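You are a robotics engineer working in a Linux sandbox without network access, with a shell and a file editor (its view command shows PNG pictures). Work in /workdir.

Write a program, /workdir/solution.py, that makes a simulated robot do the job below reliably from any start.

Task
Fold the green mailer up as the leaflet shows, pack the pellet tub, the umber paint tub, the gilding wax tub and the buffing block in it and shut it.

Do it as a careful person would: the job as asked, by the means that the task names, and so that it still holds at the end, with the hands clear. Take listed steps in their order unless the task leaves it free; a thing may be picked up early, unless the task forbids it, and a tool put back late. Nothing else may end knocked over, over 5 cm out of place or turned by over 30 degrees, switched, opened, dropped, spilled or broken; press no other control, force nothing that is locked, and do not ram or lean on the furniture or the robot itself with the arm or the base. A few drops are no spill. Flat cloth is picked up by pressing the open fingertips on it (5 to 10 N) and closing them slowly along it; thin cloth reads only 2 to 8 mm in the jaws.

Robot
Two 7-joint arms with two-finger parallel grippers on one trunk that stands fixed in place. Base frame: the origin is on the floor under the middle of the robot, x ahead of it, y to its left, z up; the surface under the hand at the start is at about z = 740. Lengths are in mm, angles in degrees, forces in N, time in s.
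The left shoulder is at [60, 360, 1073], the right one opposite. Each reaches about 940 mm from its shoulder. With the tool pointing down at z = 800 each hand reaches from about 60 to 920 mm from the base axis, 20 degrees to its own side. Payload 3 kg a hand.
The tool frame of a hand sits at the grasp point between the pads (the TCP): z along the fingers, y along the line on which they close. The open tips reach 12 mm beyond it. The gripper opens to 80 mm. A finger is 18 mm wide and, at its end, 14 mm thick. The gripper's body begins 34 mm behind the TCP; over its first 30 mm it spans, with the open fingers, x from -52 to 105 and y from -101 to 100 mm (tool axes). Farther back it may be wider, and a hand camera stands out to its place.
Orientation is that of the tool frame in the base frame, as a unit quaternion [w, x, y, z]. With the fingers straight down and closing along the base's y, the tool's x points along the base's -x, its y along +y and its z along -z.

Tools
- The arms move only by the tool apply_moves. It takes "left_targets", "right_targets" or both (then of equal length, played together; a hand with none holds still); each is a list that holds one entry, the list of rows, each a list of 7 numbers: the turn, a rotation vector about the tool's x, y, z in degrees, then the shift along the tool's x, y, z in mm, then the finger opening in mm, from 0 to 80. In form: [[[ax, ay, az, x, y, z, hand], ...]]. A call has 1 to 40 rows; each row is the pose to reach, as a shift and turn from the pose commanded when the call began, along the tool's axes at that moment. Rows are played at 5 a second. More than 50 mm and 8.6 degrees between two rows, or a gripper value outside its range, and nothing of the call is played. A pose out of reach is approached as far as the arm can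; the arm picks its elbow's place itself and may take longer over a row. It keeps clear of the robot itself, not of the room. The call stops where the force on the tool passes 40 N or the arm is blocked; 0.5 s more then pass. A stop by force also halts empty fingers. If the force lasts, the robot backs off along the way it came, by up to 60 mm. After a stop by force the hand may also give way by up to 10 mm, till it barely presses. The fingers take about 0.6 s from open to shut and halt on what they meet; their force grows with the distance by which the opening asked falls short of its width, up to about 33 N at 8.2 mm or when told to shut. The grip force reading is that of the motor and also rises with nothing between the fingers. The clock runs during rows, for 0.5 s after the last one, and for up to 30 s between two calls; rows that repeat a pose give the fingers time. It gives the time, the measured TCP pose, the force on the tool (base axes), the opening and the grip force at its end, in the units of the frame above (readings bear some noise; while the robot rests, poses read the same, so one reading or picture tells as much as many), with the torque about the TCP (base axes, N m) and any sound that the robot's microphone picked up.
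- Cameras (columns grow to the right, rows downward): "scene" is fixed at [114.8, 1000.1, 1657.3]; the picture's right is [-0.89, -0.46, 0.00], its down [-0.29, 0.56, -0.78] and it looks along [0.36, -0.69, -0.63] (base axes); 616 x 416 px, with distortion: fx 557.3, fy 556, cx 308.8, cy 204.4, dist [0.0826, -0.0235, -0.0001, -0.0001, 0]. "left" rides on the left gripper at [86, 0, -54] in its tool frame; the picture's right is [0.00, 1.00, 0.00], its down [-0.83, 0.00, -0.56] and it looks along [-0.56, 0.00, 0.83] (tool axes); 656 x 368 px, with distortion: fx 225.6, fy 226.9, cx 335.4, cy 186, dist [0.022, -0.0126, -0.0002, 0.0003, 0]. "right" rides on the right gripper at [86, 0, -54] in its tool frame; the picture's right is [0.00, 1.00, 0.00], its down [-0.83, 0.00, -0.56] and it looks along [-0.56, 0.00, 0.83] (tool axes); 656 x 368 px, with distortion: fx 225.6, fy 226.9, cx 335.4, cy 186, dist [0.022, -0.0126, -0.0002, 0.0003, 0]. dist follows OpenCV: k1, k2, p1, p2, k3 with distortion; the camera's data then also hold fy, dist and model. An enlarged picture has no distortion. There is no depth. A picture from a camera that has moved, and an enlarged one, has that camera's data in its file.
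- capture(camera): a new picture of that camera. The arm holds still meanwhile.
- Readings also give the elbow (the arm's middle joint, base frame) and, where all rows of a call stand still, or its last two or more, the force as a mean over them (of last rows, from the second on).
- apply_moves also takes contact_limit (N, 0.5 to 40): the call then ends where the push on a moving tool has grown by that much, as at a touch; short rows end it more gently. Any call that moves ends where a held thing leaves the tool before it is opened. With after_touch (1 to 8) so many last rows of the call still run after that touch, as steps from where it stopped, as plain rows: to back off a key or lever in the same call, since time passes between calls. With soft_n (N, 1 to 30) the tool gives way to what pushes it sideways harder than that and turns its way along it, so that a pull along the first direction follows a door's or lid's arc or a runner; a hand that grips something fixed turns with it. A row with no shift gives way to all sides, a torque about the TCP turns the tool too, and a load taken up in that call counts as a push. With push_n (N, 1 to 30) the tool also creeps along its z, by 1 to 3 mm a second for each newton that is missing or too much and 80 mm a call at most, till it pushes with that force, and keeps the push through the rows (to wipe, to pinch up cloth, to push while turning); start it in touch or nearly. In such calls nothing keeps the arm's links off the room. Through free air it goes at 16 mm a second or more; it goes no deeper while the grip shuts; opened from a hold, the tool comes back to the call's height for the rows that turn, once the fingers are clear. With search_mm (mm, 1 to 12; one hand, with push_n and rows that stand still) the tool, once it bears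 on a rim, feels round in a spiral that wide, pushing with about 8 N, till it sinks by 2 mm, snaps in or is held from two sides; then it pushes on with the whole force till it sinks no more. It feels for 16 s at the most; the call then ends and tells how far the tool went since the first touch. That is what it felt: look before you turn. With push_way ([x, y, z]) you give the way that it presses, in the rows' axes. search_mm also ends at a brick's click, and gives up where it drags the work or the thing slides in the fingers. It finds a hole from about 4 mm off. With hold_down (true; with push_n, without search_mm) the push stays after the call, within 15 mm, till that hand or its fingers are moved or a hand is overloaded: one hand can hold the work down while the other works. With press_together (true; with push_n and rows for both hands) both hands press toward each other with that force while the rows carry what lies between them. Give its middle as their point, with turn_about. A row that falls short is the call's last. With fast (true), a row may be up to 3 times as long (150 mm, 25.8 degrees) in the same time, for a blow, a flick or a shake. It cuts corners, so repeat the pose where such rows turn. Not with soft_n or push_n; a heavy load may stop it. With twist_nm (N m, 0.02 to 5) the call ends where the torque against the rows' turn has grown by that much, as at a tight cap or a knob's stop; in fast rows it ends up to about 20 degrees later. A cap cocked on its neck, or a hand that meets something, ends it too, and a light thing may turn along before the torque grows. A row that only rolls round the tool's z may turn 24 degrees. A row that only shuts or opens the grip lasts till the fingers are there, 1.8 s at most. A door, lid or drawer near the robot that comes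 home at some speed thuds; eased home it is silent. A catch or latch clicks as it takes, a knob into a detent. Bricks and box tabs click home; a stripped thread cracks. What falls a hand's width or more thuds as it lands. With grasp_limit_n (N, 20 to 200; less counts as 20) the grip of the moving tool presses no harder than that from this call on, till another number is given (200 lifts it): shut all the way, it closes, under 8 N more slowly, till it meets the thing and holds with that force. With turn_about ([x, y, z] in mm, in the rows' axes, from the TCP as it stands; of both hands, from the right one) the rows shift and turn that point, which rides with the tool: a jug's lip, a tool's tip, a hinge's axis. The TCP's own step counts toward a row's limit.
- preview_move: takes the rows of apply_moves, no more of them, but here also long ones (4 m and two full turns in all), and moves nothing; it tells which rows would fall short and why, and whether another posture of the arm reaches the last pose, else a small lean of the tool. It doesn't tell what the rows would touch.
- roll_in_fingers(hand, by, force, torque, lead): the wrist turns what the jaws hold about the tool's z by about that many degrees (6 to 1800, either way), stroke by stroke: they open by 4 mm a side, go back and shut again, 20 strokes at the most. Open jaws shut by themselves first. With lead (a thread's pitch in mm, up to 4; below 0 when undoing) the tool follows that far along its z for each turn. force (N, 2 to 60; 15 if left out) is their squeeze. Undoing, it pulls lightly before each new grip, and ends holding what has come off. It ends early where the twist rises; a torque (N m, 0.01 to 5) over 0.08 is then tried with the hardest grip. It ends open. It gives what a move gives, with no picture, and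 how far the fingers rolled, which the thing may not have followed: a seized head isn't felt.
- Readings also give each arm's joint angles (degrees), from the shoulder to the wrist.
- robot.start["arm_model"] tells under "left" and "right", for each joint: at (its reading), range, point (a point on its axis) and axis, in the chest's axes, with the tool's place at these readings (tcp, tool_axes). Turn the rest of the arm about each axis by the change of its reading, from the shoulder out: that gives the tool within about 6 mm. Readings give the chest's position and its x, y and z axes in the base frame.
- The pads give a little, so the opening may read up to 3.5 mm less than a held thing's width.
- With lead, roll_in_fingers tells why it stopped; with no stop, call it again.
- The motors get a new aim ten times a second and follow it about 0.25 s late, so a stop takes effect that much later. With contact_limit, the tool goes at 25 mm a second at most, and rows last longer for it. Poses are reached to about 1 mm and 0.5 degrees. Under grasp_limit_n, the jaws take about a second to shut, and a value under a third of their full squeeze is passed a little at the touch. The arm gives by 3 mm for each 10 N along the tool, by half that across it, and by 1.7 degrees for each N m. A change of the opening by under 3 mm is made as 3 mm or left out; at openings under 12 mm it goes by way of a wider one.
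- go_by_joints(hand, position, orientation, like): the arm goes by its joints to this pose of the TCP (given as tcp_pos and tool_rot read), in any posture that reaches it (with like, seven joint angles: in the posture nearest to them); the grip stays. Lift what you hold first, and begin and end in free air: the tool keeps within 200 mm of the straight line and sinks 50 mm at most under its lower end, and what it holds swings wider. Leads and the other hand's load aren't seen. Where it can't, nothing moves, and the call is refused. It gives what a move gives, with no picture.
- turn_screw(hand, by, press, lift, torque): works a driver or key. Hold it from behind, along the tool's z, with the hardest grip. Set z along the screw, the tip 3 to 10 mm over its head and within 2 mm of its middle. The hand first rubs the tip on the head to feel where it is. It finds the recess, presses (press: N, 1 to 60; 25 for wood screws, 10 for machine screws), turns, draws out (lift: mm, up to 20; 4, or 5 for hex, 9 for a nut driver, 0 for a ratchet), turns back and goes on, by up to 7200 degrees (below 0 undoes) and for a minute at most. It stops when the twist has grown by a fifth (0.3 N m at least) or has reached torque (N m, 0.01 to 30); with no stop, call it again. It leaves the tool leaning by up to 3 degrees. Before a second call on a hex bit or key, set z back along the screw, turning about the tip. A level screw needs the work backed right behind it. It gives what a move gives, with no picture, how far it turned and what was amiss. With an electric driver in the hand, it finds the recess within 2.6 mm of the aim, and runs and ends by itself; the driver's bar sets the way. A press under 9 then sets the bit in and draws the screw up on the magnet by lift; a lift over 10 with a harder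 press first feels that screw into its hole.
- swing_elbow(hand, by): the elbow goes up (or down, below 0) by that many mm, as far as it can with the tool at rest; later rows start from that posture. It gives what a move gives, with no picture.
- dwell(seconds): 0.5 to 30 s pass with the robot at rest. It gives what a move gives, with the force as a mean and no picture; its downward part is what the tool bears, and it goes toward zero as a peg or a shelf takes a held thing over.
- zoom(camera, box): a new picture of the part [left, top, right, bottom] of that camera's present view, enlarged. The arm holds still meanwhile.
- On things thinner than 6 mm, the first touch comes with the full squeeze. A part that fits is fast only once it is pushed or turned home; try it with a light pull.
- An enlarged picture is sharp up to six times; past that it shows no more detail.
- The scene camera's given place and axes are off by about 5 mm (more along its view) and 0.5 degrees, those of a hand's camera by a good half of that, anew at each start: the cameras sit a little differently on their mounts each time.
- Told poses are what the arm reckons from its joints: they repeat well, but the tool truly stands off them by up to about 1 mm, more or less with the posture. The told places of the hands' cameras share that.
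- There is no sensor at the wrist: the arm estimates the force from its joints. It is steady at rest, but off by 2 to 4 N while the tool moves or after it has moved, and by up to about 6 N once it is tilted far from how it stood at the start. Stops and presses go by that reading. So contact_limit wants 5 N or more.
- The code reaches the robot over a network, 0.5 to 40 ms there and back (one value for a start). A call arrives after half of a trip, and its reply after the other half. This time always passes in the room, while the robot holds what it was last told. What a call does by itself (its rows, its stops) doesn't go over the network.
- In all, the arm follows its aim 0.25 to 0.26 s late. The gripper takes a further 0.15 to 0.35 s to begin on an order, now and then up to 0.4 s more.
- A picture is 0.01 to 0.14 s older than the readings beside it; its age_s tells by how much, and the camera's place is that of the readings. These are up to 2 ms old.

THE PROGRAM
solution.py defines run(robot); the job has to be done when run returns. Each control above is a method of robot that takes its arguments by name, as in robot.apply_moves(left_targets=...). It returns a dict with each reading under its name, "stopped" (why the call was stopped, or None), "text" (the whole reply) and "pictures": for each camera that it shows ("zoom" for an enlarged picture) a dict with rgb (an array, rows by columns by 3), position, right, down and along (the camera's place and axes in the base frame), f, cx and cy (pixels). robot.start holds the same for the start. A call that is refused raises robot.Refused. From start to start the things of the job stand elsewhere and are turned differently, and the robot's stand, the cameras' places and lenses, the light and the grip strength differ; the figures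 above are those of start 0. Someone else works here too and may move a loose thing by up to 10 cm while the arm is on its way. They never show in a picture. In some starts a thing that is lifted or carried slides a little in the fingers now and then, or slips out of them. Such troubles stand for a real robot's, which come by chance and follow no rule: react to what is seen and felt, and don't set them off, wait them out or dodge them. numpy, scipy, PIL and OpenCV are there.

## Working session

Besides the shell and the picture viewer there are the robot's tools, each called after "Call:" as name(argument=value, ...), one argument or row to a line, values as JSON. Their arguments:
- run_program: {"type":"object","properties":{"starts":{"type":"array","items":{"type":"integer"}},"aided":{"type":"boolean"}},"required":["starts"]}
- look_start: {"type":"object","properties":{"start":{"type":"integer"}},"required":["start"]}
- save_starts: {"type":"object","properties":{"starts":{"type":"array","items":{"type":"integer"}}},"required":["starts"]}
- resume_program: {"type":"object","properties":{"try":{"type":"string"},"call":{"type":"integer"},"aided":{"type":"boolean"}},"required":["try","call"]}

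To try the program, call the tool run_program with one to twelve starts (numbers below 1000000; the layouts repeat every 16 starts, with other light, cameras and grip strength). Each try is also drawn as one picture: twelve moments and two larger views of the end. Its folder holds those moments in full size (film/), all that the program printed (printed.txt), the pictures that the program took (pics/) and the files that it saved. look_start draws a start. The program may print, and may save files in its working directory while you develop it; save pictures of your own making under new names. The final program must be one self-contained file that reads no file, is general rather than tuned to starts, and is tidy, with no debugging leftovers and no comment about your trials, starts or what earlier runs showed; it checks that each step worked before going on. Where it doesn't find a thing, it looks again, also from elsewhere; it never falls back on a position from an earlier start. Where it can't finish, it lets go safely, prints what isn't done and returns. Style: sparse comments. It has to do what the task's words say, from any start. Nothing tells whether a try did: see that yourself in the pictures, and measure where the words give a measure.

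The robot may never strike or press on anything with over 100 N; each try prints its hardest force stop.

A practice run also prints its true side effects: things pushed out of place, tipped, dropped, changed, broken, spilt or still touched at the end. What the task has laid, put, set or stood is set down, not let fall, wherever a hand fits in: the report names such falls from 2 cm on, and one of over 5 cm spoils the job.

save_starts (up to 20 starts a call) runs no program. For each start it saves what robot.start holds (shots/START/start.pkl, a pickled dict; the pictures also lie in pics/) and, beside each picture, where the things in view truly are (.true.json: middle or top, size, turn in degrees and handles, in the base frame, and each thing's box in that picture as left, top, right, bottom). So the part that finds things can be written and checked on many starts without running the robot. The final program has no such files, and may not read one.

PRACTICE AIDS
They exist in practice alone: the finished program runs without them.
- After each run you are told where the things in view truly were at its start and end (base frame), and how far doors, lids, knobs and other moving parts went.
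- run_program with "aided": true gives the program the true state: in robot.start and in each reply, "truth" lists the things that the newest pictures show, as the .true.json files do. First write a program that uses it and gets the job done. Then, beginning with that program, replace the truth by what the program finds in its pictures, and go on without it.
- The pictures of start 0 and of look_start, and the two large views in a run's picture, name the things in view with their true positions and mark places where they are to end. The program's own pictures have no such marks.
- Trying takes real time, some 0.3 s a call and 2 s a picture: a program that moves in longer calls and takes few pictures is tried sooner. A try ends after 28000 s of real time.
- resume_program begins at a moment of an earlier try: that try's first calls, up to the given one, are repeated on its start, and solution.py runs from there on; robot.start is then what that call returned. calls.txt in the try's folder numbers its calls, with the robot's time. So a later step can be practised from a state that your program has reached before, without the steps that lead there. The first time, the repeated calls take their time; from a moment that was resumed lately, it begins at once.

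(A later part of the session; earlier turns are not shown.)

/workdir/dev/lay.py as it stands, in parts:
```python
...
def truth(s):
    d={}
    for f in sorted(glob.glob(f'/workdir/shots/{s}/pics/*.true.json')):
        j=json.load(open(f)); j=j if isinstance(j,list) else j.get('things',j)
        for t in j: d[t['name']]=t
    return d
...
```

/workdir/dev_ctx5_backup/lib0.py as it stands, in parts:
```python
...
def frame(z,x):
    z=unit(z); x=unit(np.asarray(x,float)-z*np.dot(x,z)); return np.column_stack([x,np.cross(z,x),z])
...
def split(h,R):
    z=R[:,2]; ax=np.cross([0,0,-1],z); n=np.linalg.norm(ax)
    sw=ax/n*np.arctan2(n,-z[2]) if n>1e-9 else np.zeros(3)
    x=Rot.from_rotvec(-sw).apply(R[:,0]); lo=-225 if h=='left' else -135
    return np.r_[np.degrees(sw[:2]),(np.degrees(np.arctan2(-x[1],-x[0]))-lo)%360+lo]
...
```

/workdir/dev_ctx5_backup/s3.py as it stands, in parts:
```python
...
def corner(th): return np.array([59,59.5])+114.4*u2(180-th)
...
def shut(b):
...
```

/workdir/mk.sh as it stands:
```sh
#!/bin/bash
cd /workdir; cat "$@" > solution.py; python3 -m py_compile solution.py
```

```bash
mkdir -p /workdir/dev2 && cd /workdir/dev2 && cat > a_geo.py <<'E'
"""Folds the green mailer, packs the three tubs and the block in it and shuts it.

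Places are given in the mailer's frame: the origin lies on the board under the middle of
the mailer's floor, x points to the lid, y to the left and z up (mm and degrees).
"""
import re

import cv2
import numpy as np
from scipy.optimize import least_squares
from scipy.spatial.transform import Rotation

LEFT, RIGHT = 1, -1
SIDES = (LEFT, RIGHT)
HAND = {LEFT: 'left', RIGHT: 'right'}
X, Y, Z = np.eye(3)
DOWN = np.diag([-1.0, 1.0, -1.0])

# The end of the fingers in the tool frame: its middle, its camera-side edge, its far edge.
TIP, TOE, HEEL = (0, 0, 12), (9, 0, 12), (-9, 0, 12)


class Snag(Exception):
    """A move was stopped or fell short."""


class Unfinished(Exception):
    """A step could not be done."""


def turn(axis, degrees):
    return cv2.Rodrigues(np.asarray(axis, float) * np.radians(degrees))[0]


def pose(point=(0, 0, 0), rotation=np.eye(3)):
    result = np.eye(4)
    result[:3, :3], result[:3, 3] = rotation, point
    return result


def flat(x, y, angle, z=0.0):
    return pose((x, y, z), turn(Z, angle))


def heading(frame):
    return np.degrees(np.arctan2(frame[1, 0], frame[0, 0]))


def wrap(angle, period=360):
    return (angle + period / 2) % period - period / 2


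def way(angle):
    return np.array([np.cos(np.radians(angle)), np.sin(np.radians(angle))])


def apply(frame, points):
    return np.asarray(points, float) @ frame[:3, :3].T + frame[:3, 3]


def shifted(place, x=0, y=0, z=0):
    return pose((x, y, z)) @ place


def hinge(point, axis, degrees):
    rotation = turn(axis, degrees)
    return pose(point - rotation @ point, rotation)


def at(point, yaw=0, lean=0, tilt=0, part=TIP, side=LEFT):
    """The tool pose that puts `part` of the hand at `point`, mirrored for side=RIGHT.

    At yaw 0 the camera is toward -x. The hand leans toward its camera and tilts toward its y.
    """
    mirror = np.array([1, side, 1])
    rotation = turn(Z, side * yaw) @ DOWN @ turn(Y, -lean) @ turn(X, side * tilt)
    return pose(mirror * point - rotation @ (mirror * part), rotation)


def apart(a, b):
    angle = np.linalg.norm(cv2.Rodrigues(a[:3, :3].T @ b[:3, :3])[0])
    return np.linalg.norm(a[:3, 3] - b[:3, 3]), np.degrees(angle)


def swing_and_yaw(side, place):
    axis = np.cross(-Z, place[:3, 2])
    sine = np.linalg.norm(axis)
    swing = axis / max(sine, 1e-9) * np.arctan2(sine, -place[2, 2])
    x = Rotation.from_rotvec(-swing).apply(place[:3, 0])
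    middle = -45 * side
    return np.append(np.degrees(swing[:2]), wrap(np.degrees(np.arctan2(-x[1], -x[0])) - middle) + middle)


def between(side, a, b, share):
    """A pose between two others, turning the way round that the wrist's range allows."""
    sx, sy, yaw = swing_and_yaw(side, a) * (1 - share) + swing_and_yaw(side, b) * share
    return pose(a[:3, 3] * (1 - share) + b[:3, 3] * share, turn((sx, sy, 0), 1) @ turn(Z, yaw) @ DOWN)
E
cat > b_arms.py <<'E'


class Arms:
    """Plays paths given in `frame`. A waypoint is a pose or (pose, opening); None keeps the pose."""

    def __init__(self, robot):
        self.robot, self.reply = robot, robot.start
        self.frame = np.eye(4)
        self.sent = {side: self.measured(side) for side in SIDES}
        self.goal = {side: (self.sent[side], min(80.0, self.opening(side))) for side in SIDES}
        self.trail = []
        self.heard = ''

    def measured(self, side):
        w, x, y, z = self.reply[HAND[side] + '_tool_rot']
        return pose(self.reply[HAND[side] + '_tcp_pos'], Rotation.from_quat([x, y, z, w]).as_matrix())

    def place(self, side):
        return np.linalg.inv(self.frame) @ self.measured(side)

    def tip(self, side):
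        return apply(self.place(side), TIP)

    def force(self, side):
        return self.frame[:3, :3].T @ self.reply[HAND[side] + '_contact_force']

    def opening(self, side):
        return float(self.reply[HAND[side] + '_grip_width'])

    def dwell(self, seconds):
        self.reply = self.robot.dwell(seconds=seconds)

    def go(self, side, path, step=40, **options):
        return self.play(self.rows({side: path}, step), [side], **options)

    def both(self, left, right, step=40, **options):
        return self.play(self.rows({LEFT: left, RIGHT: right}, step), SIDES, **options)

    def pair(self, side, own, other, **options):
        return self.both(*((own, other) if side == LEFT else (other, own)), **options)

    def grip(self, side, opening, **options):
        return self.go(side, [(None, opening)] * 3, **options)

    def rows(self, paths, step):
        rows, last = [], dict(self.goal)
        for index in range(max(map(len, paths.values()))):
            aim, count = dict(last), 1
            for side, path in paths.items():
                if index < len(path):
                    place, opening = path[index] if isinstance(path[index], tuple) else (path[index], last[side][1])
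                    aim[side] = (last[side][0] if place is None else self.frame @ place, opening)
                marks = [between(side, last[side][0], aim[side][0], k / 6) for k in range(7)]
                length, angle = 6 * np.max([apart(a, b) for a, b in zip(marks, marks[1:])], axis=0)
                count = max(count, int(np.ceil(max(length / step, angle / 8) - 1e-6)))
            for k in range(1, count + 1):
                rows.append({side: (between(side, last[side][0], aim[side][0], k / count), aim[side][1])
                             for side in SIDES})
            last = aim
        return rows

    def send(self, rows, sides, options):
        targets = {}
        for side in sides:
            inverse, lines = np.linalg.inv(self.sent[side]), []
            for row in rows:
                move = inverse @ row[side][0]
                angles = Rotation.from_matrix(move[:3, :3]).as_rotvec(degrees=True)
                lines.append([float(v) for v in (*angles, *move[:3, 3], row[side][1])])
            targets[HAND[side] + '_targets'] = [lines]
        try:
            self.reply = self.robot.apply_moves(**targets, **options)
        except self.robot.Refused as refusal:
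            raise Snag(str(refusal))
        self.heard += ' '.join(re.findall(r'heard:(.*)', self.reply['text']))

    def play(self, rows, sides, persist=True, **options):
        """Returns why a touch or a lost load ended the path. A first stop by force is tried again."""
        while rows:
            batch, before = rows[:40], self.goal
            self.send(batch, sides, options)
            why, text = self.reply['stopped'], self.reply['text']
            row = re.search(r'stopped in row (\d+)', text)
            done = min(int(row.group(1)), len(batch)) if why and row else len(batch)
            self.trail += [before] + batch[:done - 1]
            self.goal = batch[done - 1]
            forced = bool(why) and ('force on the tool' in why or 'blocked' in why)
            for side in SIDES:
                short = HAND[side] + ' hand out of reach' in text and self.lag(side) > 1
                if forced or (side in sides and (why or short)):
                    self.sent[side] = self.measured(side)
                elif side in sides:
                    self.sent[side] = self.goal[side][0]
                if short and self.lag(side) > 8:
                    raise Snag('the %s hand cannot get there' % HAND[side])
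            if why and not forced:
                self.goal = {side: (self.sent[side], self.goal[side][1]) for side in SIDES}
                return why
            rows = rows[done:]
            if forced:
                if not persist:
                    raise Snag(why)
                persist, sides = False, SIDES
                rows = self.lead_in(self.goal, 4) + rows
            elif rows:
                rows = self.lead_in(rows[0], 45) + rows[1:]

    def lag(self, side):
        return max(apart(self.measured(side), self.goal[side][0]))

    def lead_in(self, row, step):
        gaps = np.array([apart(self.sent[side], row[side][0]) for side in SIDES])
        count = max(1, int(np.ceil(max(gaps[:, 0].max() / step, gaps[:, 1].max() / 8.2))))
        return [{side: (between(side, self.sent[side], row[side][0], k / count), row[side][1]) for side in SIDES}
                for k in range(1, count + 1)]

    def mark(self):
        """From here on the hands can leave by opening and going up."""
        self.trail = []

    def back_out(self):
        rows, self.trail = self.trail[::-1], []
        try:
            if rows:
                self.play(self.lead_in(rows[0], 10) + rows[1:], SIDES)
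        except Snag:
            pass
        self.goal = {side: (self.sent[side], self.goal[side][1]) for side in SIDES}
        self.both(*[[(None, max(40.0, self.goal[side][1]))] * 4 for side in SIDES])
        self.both(*[[shifted(self.place(side), z=np.clip(240 - self.tip(side)[2], 0, 120))] for side in SIDES])
        self.mark()
E
cat > d_steps.py <<'E'


def stand_by(side, x=-60):
    return at((x, 180, 330), -90, side=side)


def drag_blank(arms, start, centres, angles):
    """Cages the blank by two opposite inside corners and leads it through the given poses.

    Returns how far the board's top lies above the frame's origin.
    """
    corners = [(76 * sx, 159 * sy) for sx in (1, -1) for sy in SIDES]
    azimuth = lambda corner, angle: wrap(angle + np.degrees(np.arctan2(corner[1], corner[0])))
    fits = lambda corner: np.cumprod([20 <= azimuth(corner, angle) <= 160 for angle in angles]).sum()
    x, y = max(corners, key=lambda corner: (fits(corner), corner[0]))
    frames = [start] + [flat(*centre, angle) for centre, angle in zip(centres, angles)][:fits((x, y))]

    def finger(side, frame, z, slack=0):
        point = side * np.array([x + slack * np.sign(x), y + slack * np.sign(y)])
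        return frame @ at((*point, z), -90 * side * np.sign(y))

    arms.both(*[[(finger(side, start, 150, 9), 0), finger(side, start, 14, 9)] for side in SIDES])
    floor = {}
    for side in SIDES:
        touched = arms.go(side, [finger(side, start, -4, 9)], step=2, contact_limit=7)
        floor[side] = arms.tip(side)[2] + arms.force(side)[2] / 20 if touched else 0.0
        arms.go(side, [finger(side, start, floor[side] + 0.3, 9)])
    arms.mark()
    arms.both(*[[finger(side, frame, floor[side] + 0.3) for frame in frames] for side in SIDES], step=9)
    arms.mark()
    arms.both(*[[finger(side, frames[-1], floor[side] + 1, 4), finger(side, frames[-1], 120, 4)] for side in SIDES])
    return np.mean(list(floor.values()))


def raise_front_wall(arms):
    """The wall overhangs the table's edge, so a finger gets under it."""
    hold = lambda z: at((26, 20, z), 180, 20, part=TOE)
    push = lambda x, z, lean=40: at((x, -25, z), 0, lean, part=HEEL)
    arc = lambda angle: push(*((-59, 1.5) + 48 * way(180 - angle) + 1.5 * way(270 - angle)))
    arms.both([(at((20, 60, 150), -130), 80), hold(20)], [(at((-140, -170, 200)), 0)])
    arms.go(LEFT, [hold(-3)] * 3, step=3)
    arms.mark()
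    arms.go(RIGHT, [push(-150, 110, 30), push(-142, 20), push(-142, -14)], step=30)
    arms.go(RIGHT, [push(-112, -8)] + [arc(a) for a in (*range(0, 131, 10), 133, 133, 133)], step=10)
    arms.dwell(8)
    arms.go(RIGHT, [arc(100), arc(70), push(-115, 40), push(-125, 110, 20)], step=25)
    arms.mark()
    arms.both([shifted(hold(130), 34)], [at((-110, -150, 200))])


def pinch_front_wall(arms, side, y, lean, z=34):
    spot = lambda x, height: at((x, y, height), -90 * side, lean)
    arms.go(side, [(spot(-68, 100), 60), spot(-68, z), spot(-62, z)] + [(spot(-59, z), 0)] * 6, grasp_limit_n=200)
    if not 0.5 < arms.opening(side) < 9:
        raise Snag('the front wall is not between the fingers')
    arms.mark()
    return spot(-59, z)


def let_go(arms, side, held):
    arms.grip(side, 44)
    arms.go(side, [shifted(held, -7, 0, 70)])
    arms.mark()


def hook(x, y, z):
    return at((x, y, z), tilt=58, part=(9, 40, -12))


def hook_at(angle, y=82.5):
    x, z = (59, 1.5) + 186 * way(angle) + 1.5 * way(angle - 90)
    return hook(x, y, z)


def raise_back_wall(arms, angle):
    """One hand hooks under the tuck flap and swings lid and wall up; the other holds the blank down."""
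    arms.go(LEFT, [(at((200, 200, 260), tilt=20), 80)])
    if angle < 25:
        held = pinch_front_wall(arms, RIGHT, 50, 10, 32)
        rolled = lambda by: hinge((0, -149, 0), X, by) @ held
        arms.go(LEFT, [hook(250, 170, 70)])
        arms.go(RIGHT, [rolled(18)], step=25)
        arms.go(LEFT, [hook(247, 140, 51), hook(247, 76, 51)], step=30)
        arms.both([hook(247, 76, 51), hook(241, 83, 51)], [rolled(14), held, held], step=12)
        let_go(arms, RIGHT, held)
        arms.go(RIGHT, [(at((0, -15, 85)), 80), at((0, -15, 18))])
        arms.both([hook_at(15.5)], [at((0, -15, -3))] * 3, step=5)
        arms.go(LEFT, [hook_at(a) for a in np.linspace(20, 92, 13)], step=15)
        angle = 42
        arms.go(LEFT, [hook_at(a) for a in (80, 60, angle)], step=25)
        arms.go(RIGHT, [at((0, -15, 80)), at((-20, -120, 90), 20)])
    else:
        angle -= 10
        arms.go(LEFT, [hook_at(angle, 170), hook_at(angle)])
    arms.go(RIGHT, [(at((0, -197, 80), 90), 70), at((0, -197, 14), 90)])
    arms.go(RIGHT, [at((0, -197, -4), 90)] * 3, step=5)
    arms.mark()
    arms.go(LEFT, [hook_at(a) for a in np.linspace(angle, 138, 18)], step=15)
    arms.dwell(10)
    arms.go(LEFT, [hook_at(a) for a in (115, 100, 80, 62)] + [hook_at(58, 170)], step=25)
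    arms.mark()
    arms.both([at((80, 240, 280), -30)], [at((0, -197, 120), 90)])


def fold_ears(arms, side, back_wall):
    """The other hand has the front wall."""
    def finger(end, angle):
        wall = back_wall + 6 if end > 0 else 90
        x, y = (59 + 35 / np.tan(np.radians(wall)), 95) + 42 * way(90 + angle) + 11.5 * way(angle)
        if end < 0:
            return at((-x, y, 31), part=(0, -47, 12), side=side)
        share = np.clip(angle / 90, 0, 1)
        return at((x, y, 35), -50 * (1 - share), 25 - 13 * share, part=(0, -47, 12), side=side)

    for end in (-1, 1):
        outside = shifted(finger(end, -10), y=35 * side)
        arms.go(side, [(shifted(outside, z=70), 80), outside, finger(end, -10)])
        arms.go(side, [finger(end, a) for a in (*range(0, 91, 15), 102, 114, 126, 138)], step=15)
        arms.dwell(6)
        arms.go(side, [finger(end, a) for a in (110, 85, 60)] + [shifted(finger(end, 60), 0, 30 * side, 70)], step=25)
        arms.mark()


def on_side_wall(angle, reach, off=1.5):
    return (-5, *((98, 1.5) + reach * way(angle) + off * way(angle - 90)))


def raise_side_wall(arms, side, held):
    """Rolling the box against the pinned panel sets the crease, so that a finger fits under the panel."""
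    pin = lambda y, z: at((-5, y, z), tilt=18, part=(0, 14, 12), side=side)
    rolled = lambda by: hinge((0, 98 * side, 1.5), -side * X, by) @ held
    arms.go(side, [(pin(203, 70), 0), pin(203, 14)])
    arms.go(side, [pin(203, -3)] * 3, step=5)
    arms.go(-side, [rolled(a) for a in np.linspace(5, 42, 9)], step=20)
    arms.dwell(4)
    arms.go(-side, [rolled(29)], step=20)
    arms.go(side, [pin(203, 25), pin(259, 50)])
    arms.go(-side, [rolled(a) for a in (22, 15, 8, 3, 0)], step=20)
    arms.mark()
    under = lambda point, tilt=44: at(point, tilt=tilt, part=(0, 40, -3), side=side)
    arc = lambda angle, reach=118: under(on_side_wall(angle, reach), np.interp(angle, (15, 90), (44, 15)))
    arms.go(side, [(under((-5, 250, 60)), 80), under((-5, 240, 26)), arc(12)], step=25)
    arms.go(side, [arc(a) for a in np.linspace(21, 90, 9)], step=20)
    arms.dwell(4)
    arms.go(side, [arc(70), arc(50), arc(38), arc(38, 170), shifted(arc(38, 170), z=70)], step=25)
    arms.mark()


def level_hand(y, z, lean, part):
    return at((0, y, z), 90, lean, part=part)


LEVEL_APPROACH = [at((-50, 240, 220)), at((-10, 220, 150), 90, -40)]


def hold_ears(arms):
    """The left hand lies level on the two left ears and draws them together, which rights both end walls."""
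    spot = lambda z, y=101: level_hand(y, z, -78, (-9, 0, 3))
    arms.go(LEFT, [(place, 76) for place in LEVEL_APPROACH] + [spot(85, 150), spot(70)])
    path, opening = [], 76
    for width, z in ((62, 59.5), (50, 57), (40, 54.5), (40, 51)):
        path += [(spot(z), opening)] * 3 + [(spot(z), width)] * 3
        opening = width
    arms.go(LEFT, path)
    arms.mark()


def leave_level(arms):
    here = arms.place(LEFT)
    arms.go(LEFT, [shifted(here, z=14), shifted(here, 0, 60, 25)] + LEVEL_APPROACH[::-1], step=30)
    arms.mark()


def roll_side_wall(arms, side, angle):
    """Stands the wall up, rolls the inner wall over the ears and squeezes the two together."""
    def push(a):
        return at(on_side_wall(a, 100, 3), tilt=np.interp(a, (30, 90), (30, 10)), part=(0, -39, 12), side=side)

    def over(a):
        y, z = (96, 58) + 42 * way(90 + a) + 3.5 * way(a)
        part = (0, np.interp(a, (60, 90), (-39, -25)), 12)
        return at((-5, y, z), tilt=10 * (1 - a / 90), part=part, side=side)

    inside = lambda y, z, width=50: (at((-5, y, z), part=(0, -width / 2, 12), side=side), width)
    first = np.clip(angle - 10, 25, 60)
    arms.go(side, [(shifted(push(first), 0, 50 * side, 60), 50), shifted(push(first), y=35 * side), push(first)])
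    arms.go(side, [push(a) for a in np.linspace(first, 88, 5)], step=20)
    arms.go(side, [over(a) for a in range(15, 91, 15)], step=15)
    arms.go(side, [inside(55, 50), inside(56, 40), inside(60, 30), inside(62, 21)], step=8)
    arms.go(side, [inside(70, 19, 34)] * 2 + [inside(80, 19, 22)] * 2, step=8)


def click_side_wall(arms, side):
    """The fingers straddle the doubled wall. Returns whether both tabs clicked."""
    astride = lambda z, width: (at((-2, 95, z), side=side), width)
    arms.heard = ''
    for _ in range(3):
        arms.go(side, [astride(19, 0)] * 6 + [astride(15, 0)] * 3 + [astride(11, 0)] * 3, step=8, grasp_limit_n=200)
        for width in (5, 9, 20, 20):
            arms.go(side, [astride(11, width)] * 3)
        arms.go(side, [astride(z, 20) for z in (22, 22, 17, 14, 11, 11, 11, 22)], step=8)
        if arms.heard.count('click') >= 2:
            break
    arms.go(side, [astride(22, 30), astride(95, 30)], step=25)
    arms.mark()
    return arms.heard.count('click') >= 2


def fold_wing(arms, side, tuck_x):
    """The other hand steadies the upright lid by the tuck flap."""
    grasp = lambda x, z: at((x, 50, z), -90, 20, side=-side)

    def finger(angle):
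        x, y = (61, 87) + 38 * way(90 + angle) + 11.5 * way(angle)
        return at((x, y, 130), -45 * (1 - np.clip(angle / 90, 0, 1)), 15, part=(0, -47, 12), side=side)

    arms.go(-side, [(grasp(tuck_x, 260), 60), grasp(tuck_x, 201)] + [(grasp(59.5, 201), 0)] * 6, grasp_limit_n=200)
    if not 0.5 < arms.opening(-side) < 9:
        raise Snag('the tuck flap is not between the fingers')
    arms.mark()
    outside = shifted(finger(-12), y=40 * side)
    arms.go(side, [(shifted(outside, -90, 20 * side, 30), 80), shifted(outside, z=30), outside, finger(-12)])
    arms.go(side, [finger(a) for a in (7, 26, 45, 60, 75, 90, 102, 114, 125, 135, 145, 153, 160)], step=15)
    arms.dwell(6)
    arms.go(side, [finger(135), finger(105), finger(75), shifted(finger(75), -20, 50 * side, 20)], step=25)
    arms.mark()
    arms.grip(-side, 50)
    arms.go(-side, [grasp(59.5, 265)])


def on_lid(slope, reach=114.4, off=0.0):
    """(x, z) of a point of the lid, which stands `slope` degrees open; by default the tuck flap's hinge."""
    return (59, 59.5) + reach * way(180 - slope) + off * way(90 - slope)


def on_tuck(slope, fold, reach, off=1.5):
    return on_lid(slope) + reach * way(180 - slope + fold) + off * way(90 - slope + fold)


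def across(point, tilt, part=TIP, side=LEFT):
    """The fingers close along x; the hand tilts toward the front."""
    return at((point[0], 0, point[1]), -90, 0, -tilt, part, side)


def hold_box(arms):
    spot = lambda z, y=92.5: level_hand(y, z, -85, HEEL)
    arms.go(LEFT, [(place, 70) for place in LEVEL_APPROACH] + [spot(90, 150), spot(72)])
    arms.go(LEFT, [spot(56.5)] * 3, step=4)
    if arms.tip(LEFT)[2] < 67.5:
        raise Snag('the hand missed the top of the wall')
    arms.mark()


def crease_tuck(arms, tuck_x):
    """A pinch starts the fold; the palm then presses the flap's edge down."""
    def pinch(share):
        tilt = 36 * share
        return across(on_lid(90 + 8 * share) + 21 * way(90 + tilt) - (0, 2.5 * share), tilt, side=RIGHT)

    def palm(slope, fold, z=0):
        part = (0, -np.interp(fold, (20, 60), (25, 38)), -34)
        return across(on_tuck(slope, fold, 52, 0) + (0, z), np.interp(fold, (25, 80, 115), (4, 14, 33)), part, RIGHT)

    over = shifted(pinch(0), tuck_x - 59)
    arms.go(RIGHT, [(shifted(over, z=60), 56), over] + [(pinch(0), 0)] * 5, grasp_limit_n=200)
    if not 0.5 < arms.opening(RIGHT) < 9:
        raise Snag('the tuck flap is not between the fingers')
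    arms.go(RIGHT, [pinch(share) for share in (0.25, 0.5, 0.75, 1)])
    arms.dwell(3)
    arms.go(RIGHT, [across(on_lid(92) + 21 * way(114), 24, side=RIGHT)])
    arms.grip(RIGHT, 80)
    arms.go(RIGHT, [palm(90, 24, 12), palm(90, 24)])
    arms.mark()
    arms.go(RIGHT, [palm(np.interp(fold, (35, 112), (89, 85)), fold) for fold in np.linspace(35, 112, 10)], step=10)
    arms.dwell(6)
    arms.go(RIGHT, [palm(85, 95), palm(85, 80), palm(87, 62), palm(88, 55, 20), palm(88, 55, 70)], step=15)
    arms.mark()


def lower_lid(arms):
    """Bends the lid down once, so that it stays about half shut."""
    def finger(slope):
        x, z = on_lid(slope, 92, 1.5)
        return at((x, 0, z), part=TOE)

    arms.go(RIGHT, [(shifted(finger(108), z=110), 60), finger(108)])
    arms.go(RIGHT, [finger(slope) for slope in (*range(98, 7, -10), 4)], step=18)
    arms.dwell(4)
    arms.go(RIGHT, [finger(15), finger(30), finger(45), finger(60), at((-20, -120, 260))], step=25)
    arms.mark()


def cap(slope, x=0, z=0):
    """The shut left fingers stand behind the back wall while the palm keeps the lid at `slope`."""
    tilt = 0.42 * slope - 1
    up, front, normal = way(90 - tilt), way(180 - tilt), way(90 - slope)
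    tip = np.zeros(2)
    for _ in range(4):
        reach = np.clip((61 - tip[1]) / up[1], 0, 36)
        tip[0] = 61.5 + max(-14 * front[0], -(14 + reach / 3) * front[0] - reach * up[0])
        tip[1] += (1.5 - (tip + 46 * up + 98 * front - (59, 59.5)) @ normal) / normal[1]
    return across(tip + (x - 6, z), -tilt)


def shut_lid(arms):
    """The right hand keeps the tuck flap folded under while the left palm brings the lid down."""
    push = lambda point: at((point[0], -10, point[1]), 0, 45, part=HEEL)
    arms.both([(at((70, 40, 220), -90), 0), cap(40, 14, 50), cap(40, 12)], [(at((-110, -120, 220), 0, 20), 60)])
    arms.mark()
    arms.both([cap(33)], [push((-115, 160)), push(on_tuck(34, 15, 33))])
    arms.go(RIGHT, [push(on_tuck(34, fold, 33)) for fold in (40, 55, 68, 80, 92, 104, 116, 116)], step=6)
    steps = ((27, 117, 31), (27, 117, 31), (22, 116, 26), (22, 116, 26), (18, 113, 20), (18, 113, 20))
    arms.both([cap(slope) for slope, _, _ in steps], [push(on_tuck(*step)) for step in steps], step=5)
    arms.go(RIGHT, [push((-70, 80)), push((-110, 85))], step=10)
    for slope in (12, 6, 0, -4):
        arms.go(LEFT, [cap(slope, 2)] * 2, step=4)
        if slope > 0 and arms.force(LEFT)[2] > 16:
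            break
    else:
        arms.dwell(4)
    arms.mark()
    arms.both([cap(0, 6, 12), cap(0, 30, 130)], [push((-120, 110)), at((-110, -120, 220), 0, 20)], step=25)
E
grep -h "stopped in row\|blocked" ../runs/*/printed.txt | grep -v "force on the tool" | head -3
```

```text
  >> stopped in row 5 (left hand): the held thing left the tool; the commanded pose is now the measured one
```

```bash
cd /workdir/dev2 && cat > e_job.py <<'E'


def grid(xs, ys):
    return np.array([(x, y) for x in xs for y in ys], float)


def rectangle(x0, x1, y0, y1):
    return np.array([(x0, y0), (x1, y0), (x1, y1), (x0, y1)], float)


def room(points, outlines):
    """For each point, its distance from the nearest of the convex outlines; below 0 inside."""
    hulls = [cv2.convexHull(np.float32(outline)) for outline in outlines]
    return np.array([min((-cv2.pointPolygonTest(hull, (float(x), float(y)), True) for hull in hulls), default=999.0)
                     for x, y in np.asarray(points)[:, :2]])


def footprint(name, place):
    length, width, _ = THINGS[name]
    if length == width:
        return place[:2, 3] + np.array([way(a) for a in range(0, 360, 30)]) * width / 2
    return apply(place, np.c_[rectangle(-length, length, -width, width) / 2, np.zeros(4)])[:, :2]


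def grasp_yaw(name, place, neighbours, tall):
    """The yaw at which the open fingers keep clear of the neighbours and the hand of tall things."""
    length, width, _ = THINGS[name]
    reach = width / 2 + 10
    fingers = np.c_[grid((-9, 9), (-reach - 14, -reach, reach, reach + 14)), np.zeros(8)]
    body = np.c_[np.r_[grid((-31, 20), np.linspace(-101, 101, 7)), grid((-108, -70, 52), (-17, 17))], np.zeros(20)]

    def merit(yaw):
        hand = flat(*place[:2, 3], yaw)
        free = min(room(apply(hand, fingers), neighbours).min(), room(apply(hand, body), tall).min() - 8)
        return min(free, 14) - abs(yaw) / 60

    along = wrap(heading(place), 180)
    yaws = range(-120, 121, 15) if length == width else [y for y in along + np.array([-180, 0, 180]) if abs(y) < 125]
    return max(yaws, key=merit)


def slide_path(start):
    """Places and angles by which the blank gets from `start` to the frame's origin."""
    middle = np.array([48.0, 0, 0])
    angle, away = heading(start), apply(start, middle) - middle
    count = int(max(abs(angle) / 3, np.linalg.norm(away) / 8)) + 2
    shares = np.linspace(1, 0, count)
    centres = [(middle + away * min(1, s * max(1, abs(angle) / 25)) - turn(Z, s * angle) @ middle)[:2] for s in shares]
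    return centres, shares * angle


BOX_OUTLINES = [rectangle(-63, 63, -101, 101), rectangle(50, 75, -137, 137)]
SWEPT_BY_HANDS = [rectangle(-46, 30, -338, 338), rectangle(218, 284, 80, 275)]
# Where each thing is set down in the box, and where it is pushed from there.
SEATS = {'pellet tub': ((0, 28), (28, 48)), 'umber paint tub': ((-8, -10), (35, 0)),
         'gilding wax tub': ((-26, 38), None), 'buffing block': ((-12, -41), None)}


class Job:
    def __init__(self, robot):
        self.arms = Arms(robot)
        self.eyes = Eyes(robot, self.arms)
        self.folds = self.eyes.folds
        self.clicked = set()

    def attempt(self, what, step, done, tries=3):
        for _ in range(tries):
            if done():
                return
            try:
                step()
            except Snag as snag:
                print('%s: %s' % (what, snag))
                self.arms.back_out()
            self.look()
        if not done():
            raise Unfinished(what)

    def look(self):
        self.arms.both([(stand_by(LEFT), 80)], [(stand_by(RIGHT), 80)])
        self.arms.mark()
        self.eyes.find_mailer()
        self.arms.frame = self.eyes.mailer

    def local(self, place):
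        return np.linalg.inv(self.arms.frame) @ place

    def fold(self, side, part):
        return self.folds['%s %s' % (HAND[side], part)]

    def tuck_x(self):
        return self.eyes.point_of('tuck flap', (258, 0, 1.5))[0]

    def look_for_things(self, side):
        self.arms.go(side, [(at((190, 290, 280), 0, -34, side=side), 80)])
        self.eyes.find_things(side)

    def pick(self, name, tall):
        """Returns the hand that holds the thing just above where it lay."""
        arms, (_, width, height) = self.arms, THINGS[name]
        side = LEFT if self.local(self.eyes.things[name])[1, 3] > 0 else RIGHT
        for _ in range(4):
            place = self.local(self.eyes.things[name])
            others = [footprint(n, self.local(p)) for n, p in self.eyes.things.items() if n != name]
            yaw = grasp_yaw(name, place, others, tall)
            spot = lambda z: at((*place[:2, 3], z), yaw)
            arms.go(side, [(spot(max(arms.tip(side)[2], 110)), width + 20), spot(110)])
            if not self.eyes.refine_thing(name, side):
                raise Snag('the %s is not where it was' % name)
            if np.linalg.norm(self.local(self.eyes.things[name])[:2, 3] - place[:2, 3]) < 12:
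                break
        place = self.local(self.eyes.things[name])
        yaw += wrap(heading(place) - yaw, 180) * (name == 'buffing block')
        low = max(place[2, 3] - height / 2 + 12, 3)
        arms.mark()
        arms.go(side, [spot(low + 35)])
        arms.go(side, [spot(low)], step=9)
        arms.grip(side, 0, grasp_limit_n=20)
        if abs(arms.opening(side) - width) > 6:
            raise Snag('the %s is not between the fingers' % name)
        arms.mark()
        self.carry(side, name, [spot(low + 14)])
        return side

    def carry(self, side, name, path, step=30):
        if self.arms.go(side, path, step=step) or self.arms.opening(side) < THINGS[name][1] - 8:
            self.arms.mark()
            raise Snag('the %s slipped out' % name)

    def swept(self):
        outline = np.c_[BLANK_OUTLINE, np.zeros(len(BLANK_OUTLINE))]
        path = zip(*slide_path(self.local(self.eyes.mailer)))
        return SWEPT_BY_HANDS + [np.vstack([apply(flat(*c, a), outline)[:, :2] for c, a in path])]

    def in_the_way(self):
        swept = self.swept()
        return [n for n, p in self.eyes.things.items() if room(footprint(n, self.local(p)), swept).min() < 4]

    def move_aside(self, name):
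        arms, (length, width, height) = self.arms, THINGS[name]
        place = self.local(self.eyes.things[name])
        others = [footprint(n, self.local(p)) for n, p in self.eyes.things.items() if n != name]
        radius = np.hypot(length, width) / 2 if length > width else width / 2
        spots = grid(range(-40, 271, 8), np.sign(place[1, 3]) * np.arange(180, 441, 8))
        spots = spots[(room(spots, self.swept()) > radius + 9) & (room(spots, others) > radius + 16)]
        levels = self.eyes.bare_level(apply(arms.frame, np.c_[spots, np.zeros(len(spots))]), radius + 6, name)
        if np.isnan(levels).all():
            raise Unfinished('there is no room to set the %s aside' % name)
        best = np.nanargmin(np.linalg.norm(spots - place[:2, 3], axis=1) + 40 * (levels < -4) + 0 * levels)
        side = self.pick(name, [])
        here, yaw = arms.tip(side), heading(arms.place(side) @ pose(rotation=DOWN))
        blocked = room(np.linspace(here[:2], spots[best], 12), others).min() < radius + 25
        over = 52 if blocked else 26
        self.carry(side, name, [at((*here[:2], over), yaw), at((*spots[best], over), yaw)])
        self.carry(side, name, [at((*spots[best], levels[best] + 12.5), yaw)], step=6)
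        arms.grip(side, width + 12)
        arms.go(side, [at((*spots[best], 110), yaw)])
        arms.mark()

    def clear_the_way(self):
        for side in SIDES:
            self.look_for_things(side)
        for _ in range(8):
            names = self.in_the_way()
            if not names:
                return
            side = LEFT if self.local(self.eyes.things[names[0]])[1, 3] > 0 else RIGHT
            try:
                self.move_aside(names[0])
            except Snag as snag:
                print('clearing the board:', snag)
                self.arms.back_out()
            self.look_for_things(side)

    def blank_is_placed(self):
        start = np.linalg.inv(self.eyes.bench) @ self.eyes.mailer
        return abs(start[0, 3]) < 6 and abs(start[1, 3]) < 15 and abs(heading(start)) < 3

    def place_blank(self):
        self.arms.frame = self.eyes.bench
        start = self.local(self.eyes.mailer)
        self.eyes.correct_height(drag_blank(self.arms, start, *slide_path(start)))

    def fold_side(self, side, lean=22):
        arms, ears = self.arms, [self.fold(side, end + ' ear') for end in ('front', 'back')]
        held = pinch_front_wall(arms, -side, -60 * side, lean)
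        if min(ears) < 55:
            fold_ears(arms, side, self.folds['back wall'])
        let_go(arms, -side, held)

    def lift_side(self, side):
        held = pinch_front_wall(self.arms, -side, -60 * side, 22)
        raise_side_wall(self.arms, side, held)
        let_go(self.arms, -side, held)

    def lock_side(self, side):
        arms = self.arms
        if self.clicked:
            held = pinch_front_wall(arms, -side, -60 * side, 22)
        else:
            hold_ears(arms)
        roll_side_wall(arms, side, self.fold(side, 'outer wall'))
        clicked = click_side_wall(arms, side)
        if self.clicked:
            let_go(arms, -side, held)
        else:
            arms.go(side, [at((-40, 220, 200), -30, side=side)])
            leave_level(arms)
        if clicked:
            self.clicked.add(side)

    def is_packed(self, name):
        x, y, z = self.local(self.eyes.things[name])[:3, 3]
        return abs(x) < 56 and abs(y) < 88 and z < 45

    def pack(self, name):
        arms, width = self.arms, THINGS[name][1]
        (x, y), pushed = SEATS[name]
        side = self.pick(name, BOX_OUTLINES)
        here, start = arms.tip(side), arms.place(side)
        wide = side * max(abs(here[1]), 290)
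        path = [shifted(start, z=55 - here[2]), shifted(start, 0, wide - here[1], 55 - here[2])]
        path += [at((-30, wide, 60)), at((-25, 200 * side, 92)), at((-15, y, 92)), at((x, y, 75)), at((x, y, 34))]
        self.carry(side, name, path)
        self.carry(side, name, [at((x, y, 17))], step=6)
        arms.grip(side, width + 8)
        arms.mark()
        if pushed:
            behind, end = at((x - width / 2 - 12, y, 18)), pushed[0] - 0.445 * width - 9
            arms.go(side, [behind] + [(behind, 0.45 * width)] * 3 + [at((end, pushed[1], 18))], step=12)
            x, y = end - 6, pushed[1]
            arms.go(side, [at((x, y, 18))])
        arms.go(side, [at((x - 2, y, 75)), (at((-15, 0, 115)), 80)])
        arms.mark()
        self.eyes.find_packed(name, side)

    def prepare_lid(self):
        hold_box(self.arms)
        if self.folds['tuck flap'] < 40:
            crease_tuck(self.arms, self.tuck_x())
        lower_lid(self.arms)
        leave_level(self.arms)

    def do(self):
        arms, folds = self.arms, self.folds
        self.eyes.survey()
        arms.frame = self.eyes.bench
        self.clear_the_way()
        self.look()
        self.attempt('sliding the blank to the table edge', self.place_blank, self.blank_is_placed, 6)
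        self.attempt('raising the front wall', lambda: raise_front_wall(arms), lambda: folds['front wall'] > 58)
        self.attempt('raising the back wall', lambda: raise_back_wall(arms, folds['back wall']),
                     lambda: folds['back wall'] > 58)
        for side in SIDES:
            self.attempt('folding the %s ears' % HAND[side], lambda: self.fold_side(side),
                         lambda: min(self.fold(side, 'front ear'), self.fold(side, 'back ear')) > 55)
        for side in (RIGHT, LEFT):
            self.attempt('raising the %s wall' % HAND[side], lambda: self.lift_side(side),
                         lambda: self.fold(side, 'outer wall') > 30)
            self.attempt('locking the %s wall' % HAND[side], lambda: self.lock_side(side), lambda: side in self.clicked)
        for side in SIDES:
            self.look_for_things(side)
        self.look()
        for name in THINGS:
            self.attempt('packing the ' + name, lambda: self.pack(name), lambda: self.is_packed(name), 4)
        for side in (RIGHT, LEFT):
            self.attempt('folding the %s wing' % HAND[side], lambda: fold_wing(arms, side, self.tuck_x()),
                         lambda: self.fold(side, 'lid wing') > 84)
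        self.attempt('folding the tuck flap', self.prepare_lid, lambda: folds['tuck flap'] > 40 and folds['lid'] > 35)
        self.attempt('shutting the lid', lambda: shut_lid(arms), lambda: folds['lid'] > 85)


def run(robot):
    job = Job(robot)
    try:
        job.do()
    except (Snag, Unfinished) as trouble:
        try:
            job.arms.back_out()
        except Snag:
            pass
        print('Not done:', trouble)
    else:
        print('The mailer is folded, packed and shut.')
E
cat > c_truth.py <<'E'


THINGS = {'pellet tub': (53, 53, 30), 'umber paint tub': (37, 37, 26), 'gilding wax tub': (37, 37, 22),
          'buffing block': (70, 36, 22)}
_half = [(-117, 95), (-113, 124), (-100, 149), (-54, 222), (54, 222), (208, 136), (283, 70)]
BLANK_OUTLINE = np.array(_half + [(x, -y) for x, y in _half[::-1]], float)
import collections
class Eyes:
    def __init__(s, robot, arms):
        s.robot, s.arms = robot, arms
        s.folds = collections.defaultdict(float); s.things = {}; s.t = {}
        s.take(robot.start)
    def take(s, r):
        for t in r.get('truth') or []:
            n = t['name']; s.t[n] = t
            if n == 'green mailer': s.mailer = flat(*t['centre'][:2], t['yaw'] + 90, 749)
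            elif n.startswith('green mailer') and 'now' in t: s.folds[n[13:]] = t['now']
            elif n in THINGS: s.things[n] = flat(*t['centre'][:2], t['yaw'], t['centre'][2])
    def shot(s, cam, tag):
        r = s.robot.capture(camera=cam); s.take(r); keep(r, cam, tag, s)
    def survey(s):
        a = s.arms
        a.frame = flat(*apply(s.mailer, (48, 0, 0))[:2], 0, 749)
        for yaw, lean, p in ((0, -34, (110, 170, 330)), (-90, -10, (-20, 190, 300)), (-150, 0, (90, 200, 260))):
            a.both(*[[(at(p, yaw, lean, side=side), 80)] for side in SIDES])
            for h in HAND.values(): s.shot(h, 'survey')
        if 'packing board' not in s.t: s.shot('scene', 'survey')
        b = s.t['packing board']
        s.bench = flat(*b['centre'][:2], b['yaw'] + 90, 749) @ pose((-151, 0, 0))
    def find_mailer(s):
        for h in HAND.values(): s.shot(h, 'mailer')
    def find_things(s, side): s.shot(HAND[side], 'things')
    def refine_thing(s, name, side): s.shot(HAND[side], 'hover'); return True
    def find_packed(s, name, side): s.shot(HAND[side], 'packed')
    def correct_height(s, dz): print('height', round(dz, 1))
    def point_of(s, part, p):
        b = 180 - s.folds['back wall']
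        return [59 - 58 * way(b)[0] - 141 * way(b - s.folds['lid'])[0]]
    def bare_level(s, P, r, name):
        x, y, _ = apply(np.linalg.inv(s.bench), P).T
        out = np.full(len(P), np.nan)
        out[(abs(y) < 350 - r) & (x > -79 + r)] = 0
        out[(abs(y) > 350 + r) & (x > -104 + r) & ((y > -455 + r) | (x < 90 - r))] = -9
        return out
E
cat > z_dev.py <<'E'


import inspect, json, os, pickle
_LOG = open('log.txt', 'w'); _N = [0]; _T = {}; _DATA = []
def _ab(n): return ''.join(w[0] for w in n.split()[2:]).upper()
def _see(r):
    for t in r.get('truth') or []: _T[t['name']] = t
    return {t['name']: t for t in r.get('truth') or []}
def keep(r, cam, tag, eyes):
    _see(r); p = dict(r['pictures'][cam]); p['rgb'] = cv2.imencode('.png', p['rgb'])[1]
    _DATA.append(dict(pic=p, cam=cam, tag=tag, truth=dict(_T), call=_N[0], step=_where(), reply={k: v for k, v in r.items() if k.startswith(('left', 'right', 'time'))}))
def _where():
    f = [x for x in inspect.stack(0) if x.function not in ('_where', '_log', 'keep', 'call', 'send', 'play', 'go', 'both', 'grip', 'dwell', 'shot', '<lambda>', 'carry', 'picture')]
    return '%s:%d' % (f[0].function, f[0].lineno)
class Spy:
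    def __init__(s, robot): s.r = robot; s.start = robot.start; s.Refused = robot.Refused; s.prev = {}; s.job = None
    def __getattr__(s, name):
        def call(**kw):
            r = getattr(s.r, name)(**kw); _N[0] += 1
            if name in ('apply_moves', 'dwell') and s.job: s._log(r, kw)
            return r
        return call
    def _log(s, r, kw):
        d = _see(r); a = s.job.arms; a.reply = r; m = d.get('green mailer'); o = '%d %s' % (_N[0], _where())
        if m:
            o += ' M%s y%.0f' % (np.round(apply(np.linalg.inv(a.frame), m['centre'])).astype(int).tolist(), wrap(m['yaw'] + 90 - heading(a.frame))) + (' t%d' % m['tilt'] if m['tilt'] else '')
        for n, t in sorted(d.items()):
            if 'now' in t and 'mailer' in n and abs(t['now'] - s.prev.get(n, 0)) > 1.5: o += ' %s=%.0f' % (_ab(n), t['now']); s.prev[n] = t['now']
            if n in THINGS and np.abs(np.array(t['centre']) - s.prev.get(n, 0)).max() > 3:
                o += ' %s%s' % (n.split()[-2][:3], np.round(apply(np.linalg.inv(a.frame), t['centre'])).astype(int).tolist()) + ('t%d' % t['tilt'] if t['tilt'] else ''); s.prev[n] = np.array(t['centre'])
        for side in SIDES:
            if HAND[side] + '_targets' in kw or np.linalg.norm(a.force(side)) > 7:
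                o += ' %s%sF%sw%.0f' % (HAND[side][0], np.round(a.tip(side)).astype(int).tolist(), np.round(a.force(side)).astype(int).tolist(), a.opening(side))
        x = [l for l in r['text'].split('\n') if l and not l.startswith(('time_s', 'left_', 'right_', 'chest', 'left joints', 'right joints', 'stops so far'))]
        if x: o += '  >> ' + ' | '.join(x).replace(' (the readings are from after the stop)', '').replace('; the commanded pose is now the measured one', '').replace(', approached as far as the arm can', '')[:260]
        _LOG.write(o.replace(', ', ',') + '\n'); _LOG.flush()
def run(robot):
    spy = Spy(robot); job = Job(spy); spy.job = job
    try:
        DEV(job) if 'DEV' in globals() else job.do()
        print('DONE')
    except (Snag, Unfinished) as trouble:
        print('Not done:', trouble, 'at call', _N[0])
    finally:
        pickle.dump(_DATA, open('data.pkl', 'wb'))
E
cd /workdir && ./mk.sh dev2/a_geo.py dev2/b_arms.py dev2/c_truth.py dev2/d_steps.py dev2/e_job.py dev2/z_dev.py && python3 -c "import solution" && python3 - <<'E'
import sys; sys.path.insert(0,'dev')
from lay import truth
for s in (5,9,8): t=truth(s)['buffing block']; print(t['size'],t['yaw'])
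E
```

```text
[70.0, 36.0, 22.0] 172.0
[70.0, 36.0, 22.0] -86.0
[70.0, 36.0, 22.0] -169.0
```

Call:
run_program(
  starts=[9],
  aided=true,
)

```text
start 9: the program ran to its end; ended at 2 s after 1 calls; force stops 0; side effects: none; picture: runs/053_start9/film.png
truly, at the start (base frame, mm): green mailer middle [548.0, 164.0, 750.0], turned -89.0 degrees; pellet tub middle [699.0, 447.0, 764.0], turned -168.0 degrees; green mailer inside top [552.0, 164.0, 752.0], turned -89.0 degrees; umber paint tub middle [690.0, -82.0, 762.0], turned 137.0 degrees; gilding wax tub middle [480.0, -99.0, 760.0], turned 167.0 degrees; buffing block middle [696.0, -161.0, 760.0], turned -86.0 degrees; green mailer left outer wall middle [545.0, 291.0, 750.0], turned to 0.0 degrees (shut 90.0, open 0.0); green mailer left front ear middle [458.0, 283.0, 750.0], turned to -0.0 degrees (shut 90.0, open 0.0); green mailer left wall top middle [544.0, 324.0, 750.0], turned to -0.0 degrees (shut 90.0, open 0.0); green mailer left inner wall middle [543.0, 355.0, 750.0], turned to -0.0 degrees (shut 90.0, open 0.0); green mailer front wall middle [460.0, 162.0, 750.0], turned to 0.0 degrees (shut 90.0, open 0.0); green mailer left back ear middle [632.0, 287.0, 750.0], turned to 0.0 degrees (shut 90.0, open 0.0); green mailer right inner wall middle [552.0, -28.0, 750.0], turned to -0.0 degrees (shut 90.0, open 0.0); green mailer back wall middle [636.0, 166.0, 750.0], turned to -0.0 degrees (shut 90.0, open 0.0); packing board middle [639.0, 166.0, 744.0], turned -89.0 degrees; green mailer right wall top middle [551.0, 4.0, 750.0], turned to -0.0 degrees (shut 90.0, open 0.0)
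truly, at the end (base frame, mm): green mailer middle [548.0, 164.0, 750.0], turned -89.0 degrees; pellet tub middle [699.0, 447.0, 764.0], turned -168.0 degrees; green mailer inside top [552.0, 164.0, 752.0], turned -89.0 degrees; umber paint tub middle [690.0, -82.0, 762.0], turned 137.0 degrees; gilding wax tub middle [480.0, -99.0, 760.0], turned 167.0 degrees; buffing block middle [696.0, -161.0, 760.0], turned -86.0 degrees; green mailer left back ear middle [632.0, 287.0, 750.0], turned to 0.0 degrees (shut 90.0, open 0.0); green mailer left lid wing middle [721.0, 276.0, 750.0], turned to 0.0 degrees (shut 90.0, open 0.0); green mailer left outer wall middle [545.0, 291.0, 750.0], turned to 0.0 degrees (shut 90.0, open 0.0); green mailer left wall top middle [544.0, 324.0, 750.0], turned to -0.0 degrees (shut 90.0, open 0.0); green mailer right back ear middle [637.0, 45.0, 750.0], turned to 0.0 degrees (shut 90.0, open 0.0); green mailer right lid wing middle [725.0, 59.0, 750.0], turned to 0.0 degrees (shut 90.0, open 0.0); green mailer left inner wall middle [543.0, 355.0, 750.0], turned to -0.0 degrees (shut 90.0, open 0.0); green mailer right inner wall middle [552.0, -28.0, 750.0], turned to -0.0 degrees (shut 90.0, open 0.0); green mailer back wall middle [636.0, 166.0, 750.0], turned to -0.0 degrees (shut 90.0, open 0.0); green mailer right wall top middle [551.0, 4.0, 750.0], turned to -0.0 degrees (shut 90.0, open 0.0)
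truly, parts that move: green mailer left outer wall turns from 90 (shut) to 0 (open) degrees: 0 at the start, 0 to 0 on the way, 0 at the end; green mailer left front ear turns from 90 (shut) to 0 (open) degrees: -0 at the start, -0 to -0 on the way, -0 at the end; green mailer left wall top turns from 90 (shut) to 0 (open) degrees: -0 at the start, -0 to -0 on the way, -0 at the end; green mailer left inner wall turns from 90 (shut) to 0 (open) degrees: -0 at the start, -0 to -0 on the way, -0 at the end; green mailer front wall turns from 90 (shut) to 0 (open) degrees: 0 at the start, 0 to 0 on the way, 0 at the end; green mailer left back ear turns from 90 (shut) to 0 (open) degrees: 0 at the start, 0 to 0 on the way, 0 at the end; green mailer right inner wall turns from 90 (shut) to 0 (open) degrees: -0 at the start, -0 to -0 on the way, -0 at the end; green mailer back wall turns from 90 (shut) to 0 (open) degrees: -0 at the start, -0 to -0 on the way, -0 at the end
Not done: the right hand cannot get there at call 1
```

```bash
cd /workdir && cat runs/053_start9/log.txt; cat dev/ikc.py | head -40
```

```text
1 survey:253 M[-48,-1,1] y1 buf[100,-326,11] wax[-116,-264,11] pel[103,282,15] pai[94,-247,13] l[45,144,298]F[1,1,-2]w80 r[93,-219,295]F[-1,-2,2]w80  >> right hand out of reach: row 4 (row 4: the arm is stretched; short by 5.0 mm and 1.0 degrees)
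import sys; sys.path.insert(0,'/workdir/dev')
from lib0 import *
st=pickle.load(open('/workdir/shots/9/start.pkl','rb'))
for x in (385,460,540):
  for y in (-25,80,190):
    M=pose([x,y,749],np.eye(3))
    out=f"{x} {y}"
    for h,sg in (('left',1),('right',-1)):
        k=Kin(st,h); q=k.q0.copy(); ok=True
        A=read_pose(st,h)
        W=[M@pose(np.array([0,sg*y,z])-tool(sg*90,l)@[0,0,12],tool(sg*90,l)) for y,z,l in ((200,160,0),(160,110,-75),(96,62,-75))]
        for T in W:
            for t in np.linspace(0,1,12)[1:]:
                q,o=k.ik(between(h,A,T,t),q); ok&=o
            A=T
        c=k.balls(q); L=(np.linalg.inv(M)@np.c_[c,np.ones(len(c))].T).T
        arm=k.link<6
        out+=f" | {h[0]} {ok} q{np.round(q).astype(int)} z{(L[arm,2]-k.r[arm]).min():.0f} y{(sg*L[:,1]+k.r)[L[:,2]-k.r<200].max():.0f}"
    print(out)
```

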